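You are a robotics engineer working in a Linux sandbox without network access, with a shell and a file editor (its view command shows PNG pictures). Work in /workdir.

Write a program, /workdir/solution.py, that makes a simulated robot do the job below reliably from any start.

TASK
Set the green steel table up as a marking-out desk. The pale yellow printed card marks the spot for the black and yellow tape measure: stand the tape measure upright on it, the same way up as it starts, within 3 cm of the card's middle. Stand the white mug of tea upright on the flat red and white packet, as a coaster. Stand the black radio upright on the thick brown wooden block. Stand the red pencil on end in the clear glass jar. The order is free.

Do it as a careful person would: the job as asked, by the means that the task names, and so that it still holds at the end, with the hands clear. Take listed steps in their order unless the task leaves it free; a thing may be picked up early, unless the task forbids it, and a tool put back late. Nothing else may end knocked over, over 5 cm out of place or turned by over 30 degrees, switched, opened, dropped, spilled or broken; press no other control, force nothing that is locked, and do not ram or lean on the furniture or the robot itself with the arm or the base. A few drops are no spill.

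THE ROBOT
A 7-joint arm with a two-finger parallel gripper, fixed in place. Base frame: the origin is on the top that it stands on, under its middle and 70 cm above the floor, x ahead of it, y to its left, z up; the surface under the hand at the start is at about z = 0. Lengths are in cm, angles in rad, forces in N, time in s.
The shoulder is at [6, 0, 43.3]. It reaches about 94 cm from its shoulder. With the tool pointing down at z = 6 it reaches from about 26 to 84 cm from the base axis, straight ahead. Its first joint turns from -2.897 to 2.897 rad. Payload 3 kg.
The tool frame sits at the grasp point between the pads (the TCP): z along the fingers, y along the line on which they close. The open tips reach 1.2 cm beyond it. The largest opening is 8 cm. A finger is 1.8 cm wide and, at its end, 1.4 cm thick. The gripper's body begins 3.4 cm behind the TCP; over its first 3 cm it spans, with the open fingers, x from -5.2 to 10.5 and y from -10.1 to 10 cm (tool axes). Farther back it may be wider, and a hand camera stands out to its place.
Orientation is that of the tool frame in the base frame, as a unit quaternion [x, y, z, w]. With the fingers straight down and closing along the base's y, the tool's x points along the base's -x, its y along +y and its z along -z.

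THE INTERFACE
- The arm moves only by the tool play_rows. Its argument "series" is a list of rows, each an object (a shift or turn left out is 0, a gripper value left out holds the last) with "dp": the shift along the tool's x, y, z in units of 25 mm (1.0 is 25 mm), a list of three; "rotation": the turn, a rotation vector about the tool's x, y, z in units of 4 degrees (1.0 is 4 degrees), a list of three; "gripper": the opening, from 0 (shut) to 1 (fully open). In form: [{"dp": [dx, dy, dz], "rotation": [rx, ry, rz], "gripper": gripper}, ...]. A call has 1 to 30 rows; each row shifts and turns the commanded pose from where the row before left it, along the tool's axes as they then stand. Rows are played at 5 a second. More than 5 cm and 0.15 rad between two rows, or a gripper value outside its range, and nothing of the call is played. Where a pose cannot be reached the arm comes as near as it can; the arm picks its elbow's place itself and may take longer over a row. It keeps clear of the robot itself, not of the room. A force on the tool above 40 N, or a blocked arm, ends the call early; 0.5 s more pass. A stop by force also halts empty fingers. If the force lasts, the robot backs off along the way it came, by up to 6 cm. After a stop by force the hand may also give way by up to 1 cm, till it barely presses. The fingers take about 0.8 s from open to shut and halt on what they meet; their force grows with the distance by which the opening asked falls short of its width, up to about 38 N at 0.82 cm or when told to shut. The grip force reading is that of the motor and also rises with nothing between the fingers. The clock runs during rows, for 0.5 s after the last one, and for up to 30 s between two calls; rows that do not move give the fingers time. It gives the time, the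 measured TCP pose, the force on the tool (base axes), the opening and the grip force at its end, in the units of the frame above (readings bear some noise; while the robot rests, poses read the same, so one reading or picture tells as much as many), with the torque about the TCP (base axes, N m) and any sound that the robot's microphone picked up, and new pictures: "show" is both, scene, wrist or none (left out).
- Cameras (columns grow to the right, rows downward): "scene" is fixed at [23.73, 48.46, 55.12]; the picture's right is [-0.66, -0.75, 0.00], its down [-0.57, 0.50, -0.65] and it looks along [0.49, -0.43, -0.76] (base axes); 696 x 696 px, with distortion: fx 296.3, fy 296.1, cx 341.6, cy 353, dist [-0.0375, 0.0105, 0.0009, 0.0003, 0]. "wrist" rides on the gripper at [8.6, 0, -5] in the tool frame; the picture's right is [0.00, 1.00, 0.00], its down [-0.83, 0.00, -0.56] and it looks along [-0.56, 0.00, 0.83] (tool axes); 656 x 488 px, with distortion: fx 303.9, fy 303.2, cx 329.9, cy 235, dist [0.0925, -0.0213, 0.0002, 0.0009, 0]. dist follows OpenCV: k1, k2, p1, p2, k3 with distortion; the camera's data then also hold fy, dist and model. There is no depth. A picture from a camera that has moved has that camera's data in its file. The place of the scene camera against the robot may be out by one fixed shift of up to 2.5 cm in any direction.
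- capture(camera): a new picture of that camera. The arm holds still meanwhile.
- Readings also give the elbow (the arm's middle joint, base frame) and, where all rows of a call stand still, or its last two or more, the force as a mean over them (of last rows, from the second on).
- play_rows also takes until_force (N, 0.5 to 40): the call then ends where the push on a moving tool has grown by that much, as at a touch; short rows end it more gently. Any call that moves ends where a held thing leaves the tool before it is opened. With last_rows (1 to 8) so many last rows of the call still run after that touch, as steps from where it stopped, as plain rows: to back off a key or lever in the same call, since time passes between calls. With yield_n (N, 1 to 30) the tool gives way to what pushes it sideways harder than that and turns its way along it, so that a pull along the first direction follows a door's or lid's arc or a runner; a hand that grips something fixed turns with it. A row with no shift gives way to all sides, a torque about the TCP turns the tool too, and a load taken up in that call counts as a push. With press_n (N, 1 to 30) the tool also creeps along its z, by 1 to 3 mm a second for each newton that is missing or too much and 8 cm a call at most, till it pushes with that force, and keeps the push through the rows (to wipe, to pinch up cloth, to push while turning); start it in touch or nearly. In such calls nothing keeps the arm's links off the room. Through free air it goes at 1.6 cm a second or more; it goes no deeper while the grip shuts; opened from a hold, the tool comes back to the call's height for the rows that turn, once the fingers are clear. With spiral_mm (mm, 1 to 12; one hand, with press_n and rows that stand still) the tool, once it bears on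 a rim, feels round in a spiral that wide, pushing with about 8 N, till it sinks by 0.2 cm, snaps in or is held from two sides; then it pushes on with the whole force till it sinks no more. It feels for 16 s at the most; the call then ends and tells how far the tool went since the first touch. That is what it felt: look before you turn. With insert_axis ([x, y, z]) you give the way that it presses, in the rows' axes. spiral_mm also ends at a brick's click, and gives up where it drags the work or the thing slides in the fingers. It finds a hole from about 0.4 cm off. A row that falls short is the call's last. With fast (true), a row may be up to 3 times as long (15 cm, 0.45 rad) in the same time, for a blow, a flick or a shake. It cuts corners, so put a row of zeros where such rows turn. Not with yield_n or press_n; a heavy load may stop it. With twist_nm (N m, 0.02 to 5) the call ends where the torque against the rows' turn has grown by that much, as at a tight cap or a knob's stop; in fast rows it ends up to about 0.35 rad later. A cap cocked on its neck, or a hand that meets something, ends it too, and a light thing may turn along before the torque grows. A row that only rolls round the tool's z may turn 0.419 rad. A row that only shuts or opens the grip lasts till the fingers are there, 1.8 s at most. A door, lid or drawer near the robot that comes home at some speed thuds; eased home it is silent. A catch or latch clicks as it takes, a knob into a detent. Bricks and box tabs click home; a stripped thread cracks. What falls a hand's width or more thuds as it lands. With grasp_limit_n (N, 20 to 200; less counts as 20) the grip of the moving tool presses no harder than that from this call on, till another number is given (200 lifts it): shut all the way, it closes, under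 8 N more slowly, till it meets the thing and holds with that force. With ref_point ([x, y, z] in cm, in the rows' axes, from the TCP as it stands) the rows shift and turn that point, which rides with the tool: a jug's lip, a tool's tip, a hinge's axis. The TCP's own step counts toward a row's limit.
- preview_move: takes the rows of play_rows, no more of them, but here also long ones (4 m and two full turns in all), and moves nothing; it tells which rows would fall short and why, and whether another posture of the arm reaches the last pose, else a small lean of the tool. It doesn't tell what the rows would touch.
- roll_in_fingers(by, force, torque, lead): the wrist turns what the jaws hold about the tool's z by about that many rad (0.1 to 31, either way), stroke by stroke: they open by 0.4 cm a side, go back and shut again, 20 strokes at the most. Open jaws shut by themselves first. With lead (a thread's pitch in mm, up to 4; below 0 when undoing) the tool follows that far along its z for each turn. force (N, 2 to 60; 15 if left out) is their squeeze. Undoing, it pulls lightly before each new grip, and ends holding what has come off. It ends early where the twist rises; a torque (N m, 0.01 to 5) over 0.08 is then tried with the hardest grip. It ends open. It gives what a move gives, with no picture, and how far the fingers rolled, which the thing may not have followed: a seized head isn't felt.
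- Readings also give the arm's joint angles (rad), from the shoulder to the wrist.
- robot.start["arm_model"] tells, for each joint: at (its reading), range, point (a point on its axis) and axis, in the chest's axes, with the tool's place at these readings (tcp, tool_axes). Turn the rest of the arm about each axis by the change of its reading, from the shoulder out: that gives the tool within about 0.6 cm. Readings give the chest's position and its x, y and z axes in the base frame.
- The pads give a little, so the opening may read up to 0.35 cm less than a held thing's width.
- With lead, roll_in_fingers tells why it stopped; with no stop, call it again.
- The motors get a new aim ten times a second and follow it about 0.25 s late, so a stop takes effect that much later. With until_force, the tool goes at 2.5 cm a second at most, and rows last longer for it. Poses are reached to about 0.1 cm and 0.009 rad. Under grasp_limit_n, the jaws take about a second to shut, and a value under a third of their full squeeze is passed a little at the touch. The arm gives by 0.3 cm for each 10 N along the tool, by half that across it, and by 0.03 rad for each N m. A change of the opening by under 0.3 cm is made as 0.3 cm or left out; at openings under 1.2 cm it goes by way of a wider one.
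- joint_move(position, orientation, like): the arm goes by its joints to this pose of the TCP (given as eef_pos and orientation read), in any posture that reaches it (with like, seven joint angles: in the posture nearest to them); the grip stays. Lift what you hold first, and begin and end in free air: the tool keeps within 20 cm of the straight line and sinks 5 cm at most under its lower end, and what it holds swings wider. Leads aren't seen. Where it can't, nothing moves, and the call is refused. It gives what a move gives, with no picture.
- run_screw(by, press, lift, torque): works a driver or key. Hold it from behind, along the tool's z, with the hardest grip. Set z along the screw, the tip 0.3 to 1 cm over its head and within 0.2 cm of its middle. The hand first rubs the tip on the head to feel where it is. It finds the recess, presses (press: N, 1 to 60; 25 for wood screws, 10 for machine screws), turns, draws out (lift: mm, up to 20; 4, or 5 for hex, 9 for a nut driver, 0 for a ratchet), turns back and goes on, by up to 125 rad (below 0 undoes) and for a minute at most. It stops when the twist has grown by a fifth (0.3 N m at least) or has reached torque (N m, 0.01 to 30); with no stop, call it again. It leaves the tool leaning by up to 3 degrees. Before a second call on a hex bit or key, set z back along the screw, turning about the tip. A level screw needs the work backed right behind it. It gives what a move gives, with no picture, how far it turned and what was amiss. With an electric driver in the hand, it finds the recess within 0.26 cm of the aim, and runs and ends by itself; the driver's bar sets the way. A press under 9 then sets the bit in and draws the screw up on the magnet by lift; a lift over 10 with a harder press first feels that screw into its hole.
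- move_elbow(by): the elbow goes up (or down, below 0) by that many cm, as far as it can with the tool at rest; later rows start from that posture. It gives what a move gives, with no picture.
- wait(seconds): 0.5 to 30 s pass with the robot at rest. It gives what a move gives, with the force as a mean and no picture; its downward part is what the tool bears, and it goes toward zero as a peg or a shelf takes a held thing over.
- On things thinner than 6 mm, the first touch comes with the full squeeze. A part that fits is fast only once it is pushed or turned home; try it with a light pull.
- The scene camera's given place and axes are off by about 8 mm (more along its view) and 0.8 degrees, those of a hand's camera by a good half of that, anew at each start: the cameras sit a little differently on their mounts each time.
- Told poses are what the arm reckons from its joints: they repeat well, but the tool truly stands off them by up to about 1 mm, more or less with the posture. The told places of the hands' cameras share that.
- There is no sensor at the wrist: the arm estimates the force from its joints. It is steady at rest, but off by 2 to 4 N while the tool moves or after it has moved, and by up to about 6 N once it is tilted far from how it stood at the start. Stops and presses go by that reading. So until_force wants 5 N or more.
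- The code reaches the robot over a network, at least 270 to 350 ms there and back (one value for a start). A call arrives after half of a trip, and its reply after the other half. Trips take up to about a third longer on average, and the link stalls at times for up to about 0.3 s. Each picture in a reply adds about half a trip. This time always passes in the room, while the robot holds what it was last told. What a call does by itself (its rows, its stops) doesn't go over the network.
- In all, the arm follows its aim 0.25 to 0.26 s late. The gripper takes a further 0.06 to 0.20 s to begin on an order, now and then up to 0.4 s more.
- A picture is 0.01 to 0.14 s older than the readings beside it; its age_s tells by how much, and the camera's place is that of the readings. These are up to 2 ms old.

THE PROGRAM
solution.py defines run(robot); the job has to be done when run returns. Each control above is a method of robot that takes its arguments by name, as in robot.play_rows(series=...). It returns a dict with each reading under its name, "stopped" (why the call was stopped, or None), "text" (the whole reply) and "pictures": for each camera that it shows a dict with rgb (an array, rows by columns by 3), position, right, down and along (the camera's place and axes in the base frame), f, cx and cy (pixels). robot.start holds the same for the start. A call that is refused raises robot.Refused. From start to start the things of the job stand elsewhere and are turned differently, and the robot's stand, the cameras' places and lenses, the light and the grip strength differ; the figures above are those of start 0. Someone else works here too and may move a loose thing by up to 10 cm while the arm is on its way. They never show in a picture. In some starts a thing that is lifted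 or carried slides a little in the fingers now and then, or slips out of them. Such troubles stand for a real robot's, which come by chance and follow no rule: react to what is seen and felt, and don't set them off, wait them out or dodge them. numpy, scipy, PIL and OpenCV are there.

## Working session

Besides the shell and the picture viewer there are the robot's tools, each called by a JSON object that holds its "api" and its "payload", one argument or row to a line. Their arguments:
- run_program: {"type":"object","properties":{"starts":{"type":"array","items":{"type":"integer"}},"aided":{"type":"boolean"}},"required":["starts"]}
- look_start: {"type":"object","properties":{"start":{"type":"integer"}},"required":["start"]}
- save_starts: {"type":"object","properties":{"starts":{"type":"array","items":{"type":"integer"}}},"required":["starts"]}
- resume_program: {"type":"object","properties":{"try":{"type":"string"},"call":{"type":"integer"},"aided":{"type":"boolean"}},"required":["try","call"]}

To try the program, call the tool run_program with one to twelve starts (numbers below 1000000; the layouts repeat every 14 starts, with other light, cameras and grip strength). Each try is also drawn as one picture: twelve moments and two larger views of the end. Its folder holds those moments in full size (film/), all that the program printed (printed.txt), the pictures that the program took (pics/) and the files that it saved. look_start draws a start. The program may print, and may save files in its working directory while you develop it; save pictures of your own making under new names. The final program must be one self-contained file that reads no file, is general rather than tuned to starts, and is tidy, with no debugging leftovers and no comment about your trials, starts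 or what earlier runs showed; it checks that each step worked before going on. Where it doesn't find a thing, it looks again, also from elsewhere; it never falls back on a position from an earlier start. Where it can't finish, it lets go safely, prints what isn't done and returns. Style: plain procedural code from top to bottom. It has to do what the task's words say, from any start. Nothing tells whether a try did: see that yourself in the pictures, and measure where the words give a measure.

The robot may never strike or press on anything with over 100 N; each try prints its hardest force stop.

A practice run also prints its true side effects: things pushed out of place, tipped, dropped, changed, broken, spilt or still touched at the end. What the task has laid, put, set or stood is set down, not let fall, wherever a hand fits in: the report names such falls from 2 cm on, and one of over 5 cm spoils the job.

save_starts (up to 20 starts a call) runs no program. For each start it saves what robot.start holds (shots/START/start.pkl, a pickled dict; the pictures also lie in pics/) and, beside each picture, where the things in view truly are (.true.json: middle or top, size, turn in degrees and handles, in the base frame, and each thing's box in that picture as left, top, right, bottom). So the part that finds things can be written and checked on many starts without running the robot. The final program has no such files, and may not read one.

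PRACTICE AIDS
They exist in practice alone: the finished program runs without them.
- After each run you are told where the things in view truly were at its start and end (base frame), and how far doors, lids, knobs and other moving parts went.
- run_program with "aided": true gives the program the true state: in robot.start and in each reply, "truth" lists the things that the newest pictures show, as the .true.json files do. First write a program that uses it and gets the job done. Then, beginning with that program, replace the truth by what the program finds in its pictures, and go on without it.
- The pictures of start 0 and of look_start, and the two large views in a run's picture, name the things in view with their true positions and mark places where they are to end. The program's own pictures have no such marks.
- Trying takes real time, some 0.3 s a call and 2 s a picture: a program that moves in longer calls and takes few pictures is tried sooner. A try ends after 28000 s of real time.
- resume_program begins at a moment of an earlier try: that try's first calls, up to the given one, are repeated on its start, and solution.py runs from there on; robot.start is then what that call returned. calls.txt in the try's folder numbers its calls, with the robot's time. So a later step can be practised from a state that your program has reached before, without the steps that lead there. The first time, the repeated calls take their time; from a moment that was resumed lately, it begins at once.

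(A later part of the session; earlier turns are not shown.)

```bash
cd /workdir && cat src/25_shapes.py src/27_track.py src/30_arm.py
```

```text
# ---------------------------------------------------------------------------
# Finding things
# ---------------------------------------------------------------------------

def box(x, y, low, high, bevel=0.0):
    """The corners of a box with these half sizes and heights, its edges rounded by the bevel."""
    cuts = bevel * np.array([*(1 - np.eye(3)), *(0.3 + 0.7 * np.eye(3))]) if bevel else np.zeros((1, 3))
    corners = [lattice((-1, 1), (-1, 1), (-1, 1)) * (np.array([x, y, (high - low) / 2]) - cut) for cut in cuts]
    return np.vstack(corners) + (0, 0, (high + low) / 2)


DOME = [(-3.4, 0), (3.4, 0)] + [(3.4 * np.cos(a), 3.2 + 3.4 * np.sin(a)) for a in np.linspace(0, np.pi, 11)]
MUG_HANDLE = np.array([(4.9, 0, 8.1), (6, 0, 8), (6.9, 0, 7), (7.1, 0, 5.7), (6.8, 0, 4.4), (5.9, 0, 3.1), (4.9, 0, 2.6)])

# The convex body by which each thing is known, in its own frame, and the smaller parts that stand out from it.
BODY = {
    "radio": box(12.8, 4.2, 0.9, 15.55, 1.6),
    "block": box(14, 7, 0, 6),
    "packet": box(5.5, 5.5, 0, 2.5),
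    "mug": np.vstack([ring(3.65, 0), ring(4.05, 9.55)]),
    "tape": np.array([(x, y, z) for x, z in DOME for y in (-1.6, 1.6)]),
    "card": box(6.35, 3.8, 0, 0.1),
    "pencil": box(5.5, 0.65, 0, 0.8, 0.25),
    "jar": ring(3.17, 0.3),
}
PARTS = {"radio": box(9.6, 0.7, 15, 19.1), "mug": box(1.9, 0.8, 2, 8.6) + (5.7, 0, 0),
         "jar": np.vstack([ring(3.5, 0), ring(3.5, 9)])}
PLATE = lattice(np.linspace(-20.5, 16, 6), np.linspace(-15, 22.5, 6), (0, 10.3))


def likeness(view, name):
    """How well each pixel's colour suits the thing, from -1 to 1."""
    if name not in view:
        light, red, yellow = np.moveaxis(view["colour"], 2, 0)
        is_grey = np.minimum((-0.13 - yellow) / 0.05, (0.1 - red) / 0.04)
        is_black = np.minimum((-0.158 - yellow - 0.19 * light) / 0.075, (0.12 - red) / 0.04)
        is_tea = np.minimum((red - 0.06) / 0.04, (-0.5 - light) / 0.2)
        is_yellow = np.minimum((yellow - 0.15) / 0.07, (0.25 - red) / 0.05)
        rules = {
            "radio": np.minimum(is_black, (0.38 - light) / 0.12),
            "block": np.minimum.reduce([(red - 0.105) / 0.04, (0.33 - red) / 0.05, (0.16 - yellow) / 0.05]),
            "packet": np.maximum(is_grey, (red - 0.24) / 0.1),
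            "mug": np.maximum(is_grey, is_tea),
            "tape": np.maximum(np.minimum(is_black, -light / 0.12), is_yellow),
            "card": np.minimum.reduce([(light - 0.22) / 0.2, (yellow + 0.15) / 0.03, (0.09 - red) / 0.04]),
            "pencil": (red - 0.32) / 0.12,
            "jar": np.minimum.reduce([(-0.13 - yellow) / 0.05, (0.5 - np.abs(light)) / 0.1, (0.017 - red) / 0.03]),
        }
        for key, rule in rules.items():
            view[key] = cv2.morphologyEx(np.clip(rule, -1, 1).astype(np.float32), cv2.MORPH_CLOSE, np.ones((3, 3)))
    return view[name]


def pixel_values(image, pixels):
    pixels = np.clip(pixels, -9, 9999).astype(np.float32)
    return cv2.remap(image, pixels.reshape(len(pixels), -1, 2), None, cv2.INTER_LINEAR).reshape(pixels.shape[:-1])


def unhidden(view, name, things, bottom):
    """The pixels in which neither the robot nor another thing may hide a thing that stands at that height."""
    free, matrix = view["free"].copy(), projection(view)
    paint(free, matrix, PLATE, 0, 2)
    for other, pose in things.items():
        if other != name and (name, other) != ("pencil", "jar"):
            for body in (apply(pose, shapes[other]) for shapes in (BODY, PARTS) if other in shapes):
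                if body[:, 2].max() > bottom + 0.3:
                    paint(free, matrix, body, 0, 2)
    return free.astype(np.float32)


def outline(matrix, body, count=64):
    """Points along the outline of a convex body as a camera sees it, and the outward ways in the picture."""
    pixels, depth = project(matrix, body)
    body, pixels = body[depth > 1.5], pixels[depth > 1.5]
    if len(body) < 4:
        return np.zeros((0, 3)), np.zeros((0, 2))
    first = cv2.convexHull(pixels.astype(np.float32), returnPoints=False)[:, 0]
    second = np.roll(first, -1)
    ends = np.append(0, np.cumsum(np.linalg.norm(body[second] - body[first], axis=1)))
    side, share = np.divmod(np.interp((np.arange(count) + 0.5) / count * ends[-1], ends, np.arange(len(ends))), 1)
    first, second = first[side.astype(int)], second[side.astype(int)]
    way = pixels[second] - pixels[first]
    way = way[:, ::-1] * (1, -1) / np.maximum(np.linalg.norm(way, axis=1, keepdims=True), 1e-6)
    return body[first] + share[:, None] * (body[second] - body[first]), way


def find_edges(view, free, name, pose, reach):
    """Seeks the thing's edge across its outline: the points in sight, their ways, and the edge's offset and strength."""
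    matrix = projection(view)
    points, ways = outline(matrix, apply(pose, BODY[name]))
    pixels, depth = project(matrix, points)
    if len(points):
        across = pixels[:, None] + np.arange(-4, 5, 2)[:, None] * ways[:, None]
        rays = camera_pose(view)[:3, 3] - points
        steep = rays[:, 2] / np.linalg.norm(rays, axis=1) > (0.45 if name in ("jar", "card") else 0.15)
        shown = steep & (pixel_values(free, across).min(1) > 0.9)
        points, ways, pixels, depth = points[shown], ways[shown], pixels[shown], depth[shown]
    if not len(points):
        return points, ways, depth, depth, depth
    size = depth / view["lens"][0, 0]
    step = np.clip(reach / size / 8, 1.0 if name == "jar" else 0.6, 4)
    across = pixels[:, None] + (np.arange(-11, 12) * step[:, None])[..., None] * ways[:, None]
    kernel = np.float32([[1, 1, 1, 0, -1, -1, -1]]) / 3
    drop = cv2.filter2D(pixel_values(likeness(view, name), across), -1, kernel)
    drop = (drop * cv2.erode(pixel_values(free, across), np.ones((1, 7))))[:, 3:-3]
    best = np.argmax(drop * (1 - 0.4 * (np.arange(-8, 9) / 8) ** 2), 1)
    peak = np.maximum(drop - 0.6 * drop[np.arange(len(best)), best][:, None], 0)
    peak = peak * (np.abs(np.arange(17) - best[:, None]) < 3) + 1e-6
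    offset = peak @ np.arange(-8, 9) / peak.sum(1) * step * size
    return points, ways, size, offset, drop[np.arange(len(best)), best]


def fit(name, pose, views, things):
    """Slides and turns the thing on its level to fit the views: its pose, how well it agrees, how much is in sight."""
    frees = [unhidden(view, name, things, pose[2, 3]) for view in views]
    for reach in (2.0, 1.2, 0.7, 0.5):
        normal, pull = 4 * np.eye(3), np.zeros(3)
        nudges = np.array([pose @ nudge @ np.linalg.inv(pose) for nudge in (shift(x=0.01), shift(y=0.01), turn(z=0.0015))])
        for view, free in zip(views, frees):
            points, ways, size, offset, strength = find_edges(view, free, name, pose, reach)
            slide = project(projection(view), apply(nudges, points))[0] - project(projection(view), points)[0]
            slope = (slide * ways).sum(2) * size / 0.01
            weight = np.clip(strength - 0.4, 0, 1) / (1 + (2.5 * offset / reach) ** 2) / (0.01 + size ** 2)
            normal += slope * weight @ slope.T
            pull += slope * weight @ offset
        x, y, spin = np.clip(np.linalg.solve(normal, pull), -reach, reach)
        pose = pose @ shift(x, y) @ turn(z=0.0 if name in ("mug", "jar") else 0.15 * spin)
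    return (pose, *agreement(name, pose, views, frees))


def agreement(name, pose, views, frees):
    """How well the views bear a pose out, from 0 to 1, and how many whole outlines they show together."""
    middle, score, total, sight = apply(pose, BODY[name]).mean(0), 0.0, 1e-9, 0.0
    for view, free in zip(views, frees):
        points, _, size, offset, strength = find_edges(view, free, name, pose, 0.6)
        if len(points):
            inner = project(projection(view), middle + np.array([0.4, 0.75])[:, None, None] * (points - middle))[0]
            shown = pixel_values(free, inner)
            filled = (1.7 + np.sum(shown * np.clip(pixel_values(likeness(view, name), inner) + 0.6, 0, 1))) / (2 + shown.sum())
            edged = np.clip((strength - 0.2) / 0.5, 0, 1) * (np.abs(offset) < 0.25 + 1.5 * size)
            weight = 1 / (0.1 + size)
            score, total, sight = score + filled * weight @ edged, total + weight.sum(), sight + len(points) / 64
    faint = name in ("card", "jar") or name == "mug" and pose[2, 3] > 1
    return score / total * (1.3 if faint else 1.0), sight


def candidates(name, views, things, bottom, within=None, count=4):
    """The places on the table where the colours seen from above best match the thing's footprint."""
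    heights = np.linspace(*np.percentile(BODY[name][:, 2], (0, 100)), 11)[[1, 5, 8]] + bottom
    filled, seen = 0.0, 1e-3
    for view in views:
        free = unhidden(view, name, things, bottom)
        shown = np.array([from_above(view, free, z, 2) for z in heights])
        layers = [from_above(view, np.where(free > 0, likeness(view, name), 1), z, 2) for z in heights]
        weight = shown.mean(0) ** 3 * np.minimum(sharpness(view, 2), 6)
        filled, seen = filled + weight * np.where(shown > 0.5, layers, 1).min(0), seen + weight
    filled = (filled / (seen + 0.3)).astype(np.float32)
    middle, scores = 36, []
    yaws = np.arange(1 if name in ("mug", "jar") else 18) * np.pi / 18
    for yaw in yaws:
        corners = apply(turn(z=yaw), BODY[name])[:, 1::-1] / (2 * CELL) + middle
        inside = np.zeros((2 * middle + 1,) * 2, np.float32)
        cv2.fillConvexPoly(inside, cv2.convexHull(np.round(corners * 8).astype(np.int32)), 1, shift=3)
        around = cv2.dilate(inside, np.ones((9, 9))) - cv2.dilate(inside, np.ones((3, 3)))
        inside = cv2.erode(inside, np.ones((1, 1) if name == "pencil" else (3, 3)))
        scores.append(cv2.filter2D(filled, -1, inside / inside.sum() - 0.7 * around / around.sum()))
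    best, poses = np.max(scores, 0) * table_cells(3), []
    if within:
        places = cell_places(2 * np.moveaxis(np.indices(best.shape), 0, 2))
        best *= np.linalg.norm(places - things[name][:2, 3], axis=2) < within
    while len(poses) < count and best.max() > 0.3:
        i, j = np.unravel_index(best.argmax(), best.shape)
        poses.append(shift(*cell_places((2 * i, 2 * j)), bottom) @ turn(z=yaws[np.argmax([s[i, j] for s in scores])]))
        cv2.circle(best, (int(j), int(i)), 8, 0, -1)
    return poses
# ---------------------------------------------------------------------------
# Keeping track of things
# ---------------------------------------------------------------------------

THINGS = {}
SURE = set()
FACING = {}
TIMBER = 2.8


def evidence(view, free, image, points):
    """An image's values at points of the room, and zero where they are out of sight."""
    pixels, depth = project(projection(view), points)
    return pixel_values(image, pixels) * pixel_values(free, pixels) * (depth > 2)


def settle(name, pose, views):
    """Notes a thing's place, the mug turned to where its handle is seen and the pencil with its bare tip at +x."""
    if name in ("mug", "pencil"):
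        count = 120 if name == "mug" else 2
        turned = np.array([pose @ turn(z=2 * np.pi * k / count) for k in range(count)])
        score = 0.6 * FACING.get(name, np.zeros(count))
        for view in views:
            free = unhidden(view, name, THINGS, pose[2, 3])
            if name == "pencil":
                tips = apply(turned, lattice((5.75, 5.95), (-0.15, 0.15), (0.4,)))
                score += evidence(view, free, view["colour"] @ np.float32([1, 2, 0]) - 0.15, tips).sum(1)
            else:
                paint(free, projection(view), apply(pose, BODY["mug"]), 0, 1)
                handle = apply(turned, np.vstack([MUG_HANDLE + (0, side, 0) for side in (-0.45, 0.45)]))
                beyond = apply(turned, (MUG_HANDLE - (4, 0, 5.4)) * 1.6 + (4, 0, 5.4))
                seen = (evidence(view, free, likeness(view, name), handle).sum(1)
                        - evidence(view, free, np.maximum(likeness(view, name), 0), beyond).sum(1))
                score += sum(np.roll(seen, k) * (3 - abs(k)) for k in range(-2, 3))
        pose, FACING[name] = turned[np.argmax(score)], np.roll(score, -np.argmax(score))
    THINGS[name] = pose
    SURE.add(name)


def level_under(name, pose, things):
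    """The height of what lies under the thing's middle."""
    spot = np.array([pose[0, 3], pose[1, 3], 1.0])
    return max([TOP[other] for other in ("block", "packet") if name in TARGET and other in things
                and solid_distance(spot, SOLIDS[other], things[other]) < 0], default=0.0)


def standing_pencil(views):
    """The pencil's pose if the views show it standing in the jar, else None."""
    feet, heads = (apply(THINGS["jar"], lattice(*[np.arange(-size, size + 0.1, 0.6)] * 2, (z,)))
                   for size, z in ((2.4, 0.4), (4.2, 11.2)))
    feet, heads = np.repeat(feet, len(heads), 0), np.tile(heads, (len(feet), 1))
    points = feet[:, None] + np.linspace(0.1, 0.95, 9)[:, None] * (heads - feet)[:, None]
    score = sum(evidence(view, unhidden(view, "pencil", THINGS, 0.0), np.maximum(likeness(view, "pencil"), 0), points).mean(1)
                for view in views)
    best = np.argmax(score)
    if score[best] < 0.55:
        return None
    way = (heads[best] - feet[best]) / np.linalg.norm(heads[best] - feet[best])
    axis = np.cross((1, 0, 0), way)
    return shift(*feet[best] + 5.5 * way) @ turn(*axis / np.linalg.norm(axis) * np.arccos(way[0])) @ shift(z=-0.4)


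def is_standing(name):
    return name == "pencil" and abs(THINGS[name][2, 0]) > 0.7


def locate(name, views, within=None, least=0.62):
    """Seeks the thing all over the table, or within that distance of its last place; true if it is found."""
    pose = standing_pencil(views) if name == "pencil" and "jar" in THINGS else None
    if pose is not None:
        THINGS[name] = pose
        SURE.update((name, "jar"))
        return True
    for level in (0.0, TOP["packet"], TOP["block"]) if name in TARGET else (0.0,):
        fits = [fit(name, pose, views, THINGS) for pose in candidates(name, views, THINGS, level, within)
                if level_under(name, pose, THINGS) == level]
        pose, agreed, sight = max(fits, key=lambda found: found[1] * min(found[2], 0.8), default=(None, 0, 0))
        if agreed > max(least, 0.8 * (name == "pencil")) and sight > 0.55:
            if name not in THINGS or not near(pose, THINGS[name], 1.0, 0.2):
                FACING.pop(name, None)
            settle(name, pose, views)
            return True
    return False


def track(name, views, closely=True):
    """Checks the thing against new views, seeks it nearby if they disagree, and notes whether its place is sure."""
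    if name == "jar" and in_place("pencil"):
        name = "pencil"
    if name not in THINGS or is_standing(name):
        if closely:
            SURE.discard(name)
            locate(name, views)
        return
    pose, agreed, sight = fit(name, THINGS[name], views, THINGS)
    if sight < (0.25 if closely else 0.6):
        return
    stays = near(pose, THINGS[name], 1.0, 0.2)
    if not (stays and agreed > (0.9 if closely else 0.7)) and locate(name, views, 18.0, max(0.62, agreed + 0.08)):
        return
    if agreed > 0.52:
        SURE.add(name)
        if closely or not stays:
            settle(name, pose, views)
    elif closely or agreed < 0.25:
        SURE.discard(name)


def mug_slide(grasp, view):
    """How far the mug has slid down in the fingers, told by where its light rim meets its dark inside."""
    drops = np.arange(-0.3, 3.2, 0.1)
    poses = np.array([raised(view["tool"] @ np.linalg.inv(grasp), -drop) for drop in drops])
    free, light = view["free"].astype(np.float32), view["colour"][..., 0].copy()
    rim, inside = (apply(poses, ring(size, 9.5, 72)) for size in (3.8, 3.35))
    shown = evidence(view, free, free, rim) * evidence(view, free, free, inside)
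    contrast = np.clip(evidence(view, free, light, rim) - evidence(view, free, light, inside), -0.3, 0.6)
    score = (shown * contrast).sum(1) / (shown.sum(1) + 4)
    return drops[np.argmax(score)] if score.max() > 0.17 else 0.0


def unchanged(before, but=None):
    return all(name in before and near(before[name], pose, 1.2, 0.25) for name, pose in THINGS.items() if name != but)


def in_place(name):
    """Whether the thing, where it was last seen, stands well on its target."""
    if name not in THINGS or TARGET[name] not in THINGS:
        return False
    local = np.linalg.inv(THINGS[TARGET[name]]) @ THINGS[name]
    if name == "pencil":
        return is_standing(name) and np.linalg.norm(local[:3, 3] - (0, 0, 5.7)) < 3.2
    if abs(local[2, 3] - TOP[TARGET[name]]) > 0.5:
        return False
    if name == "radio":
        return (np.abs(apply(local, lattice((-11, 11), (-3.3, 3.3), (0,)))[:, :2]) < (14, 7)).all()
    return np.linalg.norm(local[:2, 3]) < 2.2


def map_clutter(views):
    """Notes how far each cell of the map is from the loose timber that lies on the table."""
    pale, seen = 0.0, 1e-3
    for view in views:
        free = unhidden(view, None, THINGS, -1.0)
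        weight = from_above(view, free, TIMBER - 0.5, 2) * sharpness(view, 2) ** 2
        pale = pale + weight * from_above(view, (view["colour"][..., 0] > 0.24).astype(np.float32), TIMBER - 0.5, 2)
        seen = seen + weight
    timber = cv2.morphologyEx(((pale > 0.5 * seen) & (table_cells(-3) > 0)).astype(np.uint8), cv2.MORPH_OPEN, np.ones((7, 7)))
    TABLE["clutter"] = 2 * CELL * cv2.distanceTransform(1 - timber, cv2.DIST_L2, 5)


def clutter_distance(points):
    cells = np.clip(np.round((points[..., :2] - CORNER) / (2 * CELL)), 0, np.array(TABLE["clutter"].shape) - 1).astype(int)
    return np.hypot(TABLE["clutter"][cells[..., 0], cells[..., 1]], np.maximum(points[..., 2] - TIMBER, 0))
# ---------------------------------------------------------------------------
# The arm's kinematics and its room to move
# ---------------------------------------------------------------------------

ARM = {}

# Each thing's bulk in its own frame: (round, middle, half size).
SOLIDS = {
    "card": [(False, (0, 0, 0.05), (6.35, 3.8, 0.05))],
    "packet": [(False, (0, 0, 1.25), (5.5, 5.5, 1.25))],
    "block": [(False, (0, 0, 3), (14, 7, 3))],
    "jar": [(True, (0, 0, 4.5), (3.5, 3.5, 4.5))],
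    "pencil": [(False, (0, 0, 0.4), (5.5, 0.65, 0.4))],
    "tape": [(False, (0, 0, 2.2), (3.6, 1.7, 2.2)), (False, (0, 0, 5.5), (2.4, 1.7, 1.2))],
    "mug": [(True, (0, 0, 4.75), (4.0, 4.0, 4.75)), (False, (5.8, 0, 5.3), (1.8, 0.8, 3.2))],
    "radio": [(False, (0, 0, 7.9), (13, 4.4, 7.9)), (False, (0, 0, 17.4), (9.6, 0.7, 1.7)),
              (False, (0, 0, 5.6), (12, 6, 1.5))],
}
STAND = [(False, (-2.5, 3.5, 5), (18, 18.5, 5.3)), (True, (6, 0, 25), (9, 9, 25)),
         (True, (-16, 16.5, 50), (5, 5, 50))]

PALM = np.vstack([
    lattice((-2.2, 0, 2.2), np.linspace(-10.1, 10.1, 9), (-3.4,)),
    lattice((-3.2, 3.2), np.linspace(-10.1, 10.1, 7), (-6.5, -10)),
    lattice((-5.2,), (-3, 0, 3), (-3.4, -6.5, -10)),
    lattice((5.5, 8, 10.5), (-2.6, 0, 2.6), (-3.4,)),
    lattice((7, 11), (-2.6, 2.6), (-6.5,)),
])


def finger_points(gap):
    half = np.vstack([lattice((-0.9, 0.9), (gap / 2, gap / 2 + 1.4), (1.2, -0.6)),
                      lattice((-1, 1), (gap / 2 + 0.6, gap / 2 + 2.6), (-2.4,))])
    return np.vstack([half, half * (1, -1, 1)])


def solid_points(name):
    """Points over the outside of a thing, in its own frame."""
    points = []
    for is_round, middle, half in SOLIDS[name]:
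        steps = [np.linspace(-h, h, int(np.ceil(h / 1.6)) + 1) for h in half]
        if is_round:
            part = np.vstack([ring(half[0], z, 12) for z in steps[2]])
        else:
            part = lattice(*steps)
            part = part[(np.abs(part) > np.array(half) - 1e-6).any(1)]
        points.append(part + middle)
    return np.vstack(points)


SURFACE = {name: solid_points(name) for name in SOLIDS}


def solid_distance(points, solids, pose):
    local = (points - pose[:3, 3]) @ pose[:3, :3]
    nearest = np.full(points.shape[:-1], 50.0)
    for is_round, middle, half in solids:
        out = np.abs(local - middle)
        if is_round:
            out = np.stack([np.hypot(out[..., 0], out[..., 1]) - half[0], out[..., 2] - half[2]], -1)
        else:
            out = out - half
        nearest = np.minimum(nearest, np.linalg.norm(np.maximum(out, 0), axis=-1) + np.minimum(out.max(-1), 0))
    return nearest


def room_distance(points, things, skip=()):
    """How far points are from the stand, the clutter on the table and the things."""
    nearest = np.minimum(solid_distance(points, STAND, np.eye(4)), clutter_distance(points))
    for name, pose in things.items():
        if name not in skip:
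            nearest = np.minimum(nearest, solid_distance(points, SOLIDS[name], pose))
    return nearest


def load_arm(start):
    model = start["arm_model"]
    chest = np.eye(4)
    chest[:3, :3] = np.array(start["chest axes"], float).T
    chest[:3, 3] = start["chest position"]
    tool = np.eye(4)
    tool[:3, :3] = Rotation.from_matrix(np.array(model["tool_axes"], float).T).as_matrix()
    tool[:3, 3] = model["tcp"]
    axes = np.array(model["axis"], float) @ chest[:3, :3].T
    axes /= np.linalg.norm(axes, axis=1, keepdims=True)
    ARM.update(at=np.array(model["at"], float), range=np.array(model["range"], float), axes=axes,
               points=apply(chest, model["point"]), tool=chest @ tool,
               cross=np.array([np.cross(np.eye(3), axis) for axis in axes]))
    ARM["shoulder"] = ARM["points"][1]
    upper, fore = ARM["points"][3] - ARM["shoulder"], ARM["points"][4] - ARM["points"][3]
    ARM["span"] = np.linalg.norm(upper) + np.linalg.norm(fore)


def forward(joints):
    """Tool poses, joint points and joint axes for rows of joint angles."""
    count = len(joints)
    link = np.tile(np.eye(4), (count, 1, 1))
    points, axes = np.empty((count, 7, 3)), np.empty((count, 7, 3))
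    for i in range(7):
        axes[:, i] = link[:, :3, :3] @ ARM["axes"][i]
        points[:, i] = link[:, :3, :3] @ ARM["points"][i] + link[:, :3, 3]
        angle, cross = (joints[:, i] - ARM["at"][i])[:, None, None], ARM["cross"][i]
        step = np.tile(np.eye(4), (count, 1, 1))
        step[:, :3, :3] += np.sin(angle) * cross + (1 - np.cos(angle)) * (cross @ cross)
        step[:, :3, 3] = ARM["points"][i] - step[:, :3, :3] @ ARM["points"][i]
        link = link @ step
    return link @ ARM["tool"], points, axes


def azimuth(poses):
    return np.arctan2(poses[..., 1, 3] - ARM["shoulder"][1], poses[..., 0, 3] - ARM["shoulder"][0])


def radius(poses):
    return np.linalg.norm(poses[..., :2, 3] - ARM["shoulder"][:2], axis=-1)


def inverse(poses, joints=None, rounds=40):
    """Joint angles, with the elbow up, for tool poses; and whether they reach them."""
    low, high = ARM["range"][:, 0] + 0.04, ARM["range"][:, 1] - 0.04
    low[3] = 0.5
    if joints is None:
        middle = ARM["range"][6].mean()
        joints = np.tile([0, 0.5, 0, 1.8, 0, 0.9, 0], (len(poses), 1))
        joints[:, 0] = azimuth(poses)
        joints[:, 6] = middle + wrap(azimuth(poses) - heading(poses, 1) + np.pi / 2 - middle)
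    for step in range(rounds + 1):
        joints = np.clip(joints, low, high)
        tool, points, axes = forward(joints)
        spin = np.einsum("nij,nj->ni", tool[:, :3, :3], rotation_between(tool, poses))
        error = np.hstack([poses[:, :3, 3] - tool[:, :3, 3], 25 * spin])
        if step == rounds:
            return joints, np.linalg.norm(error, axis=1) < 0.12
        jacobian = np.concatenate([np.cross(axes, tool[:, None, :3, 3] - points), 25 * axes], 2)
        pull = np.zeros_like(joints)
        if step < rounds - 5:
            pull[:, 2], pull[:, 4] = -0.3 * joints[:, 2], -0.03 * joints[:, 4]
        error -= np.einsum("nij,ni->nj", jacobian, pull)
        normal = np.swapaxes(jacobian, 1, 2) @ jacobian + 0.6 * np.eye(6)
        change = pull + (jacobian @ np.linalg.solve(normal, error[..., None]))[..., 0]
        joints = joints + change / np.maximum(1, np.abs(change).max(1, keepdims=True) / 0.35)


def arm_balls(joints):
    """Middles and radii of balls that cover the wrist and the forearm."""
    tool, points, axes = forward(joints)
    tcp, along, elbow, wrist = tool[:, :3, 3], tool[:, :3, 2], points[:, 3], points[:, 4]
    middles = [tcp - 13 * along, tcp - 19 * along, tcp - 25 * along, (tcp - 21 * along + wrist) / 2, wrist,
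               wrist + 8 * axes[:, 5], wrist + 7 * axes[:, 5] - 9 * axes[:, 4],
               wrist + 4 * axes[:, 5] - 18 * axes[:, 4], wrist - 27 * axes[:, 4], elbow]
    return np.stack(middles, 1), np.array([5.2, 5.5, 5.5, 6, 6, 6, 5.5, 6.5, 7, 9])


def strain(joints):
    """A cost that grows toward the joints' limits and toward a stretched arm."""
    margin = np.minimum(joints - ARM["range"][:, 0], ARM["range"][:, 1] - joints)
    return (12 * (np.maximum(0.45 - margin, 0) ** 2).sum(1) + 6 * np.maximum(1.1 - joints[:, 3], 0) ** 2
            + 0.1 * joints[:, 4] ** 2)


def clearance(poses, joints, things, name, grasps=None, target=None):
    """The least room round the hand and the arm, and round the held thing if grasps are given."""
    others = {key: pose for key, pose in things.items() if key not in (name, "card")}
    palm, (middles, radii) = apply(poses, PALM), arm_balls(joints)
    middles, radii = middles[:, :-2], radii[:-2] + 0.5
    rooms = [room_distance(palm, others), palm[..., 2], room_distance(middles, others) - radii, middles[..., 2] - radii,
             room_distance(apply(poses, finger_points(OPENING[name])), others) + 0.4]
    if grasps is not None:
        # A thing that stands close by something may stay that close while it leaves.
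        held, resting = apply(poses @ np.linalg.inv(grasps), SURFACE[name]), apply(things[name], SURFACE[name])
        leaving = np.maximum(1 - np.linalg.norm((held - resting)[..., :2], axis=-1) / 4, 0)
        allowance = np.maximum(1.5 - room_distance(resting, others, (target,)), 0)
        rooms.append(room_distance(held, others, (target,)) + leaving * allowance)
    elif name in things:
        rooms += [3 * solid_distance(palm, SOLIDS[name], things[name]) - 1,
                  solid_distance(middles, SOLIDS[name], things[name]) - radii]
    return np.hstack(rooms).min(1)
```

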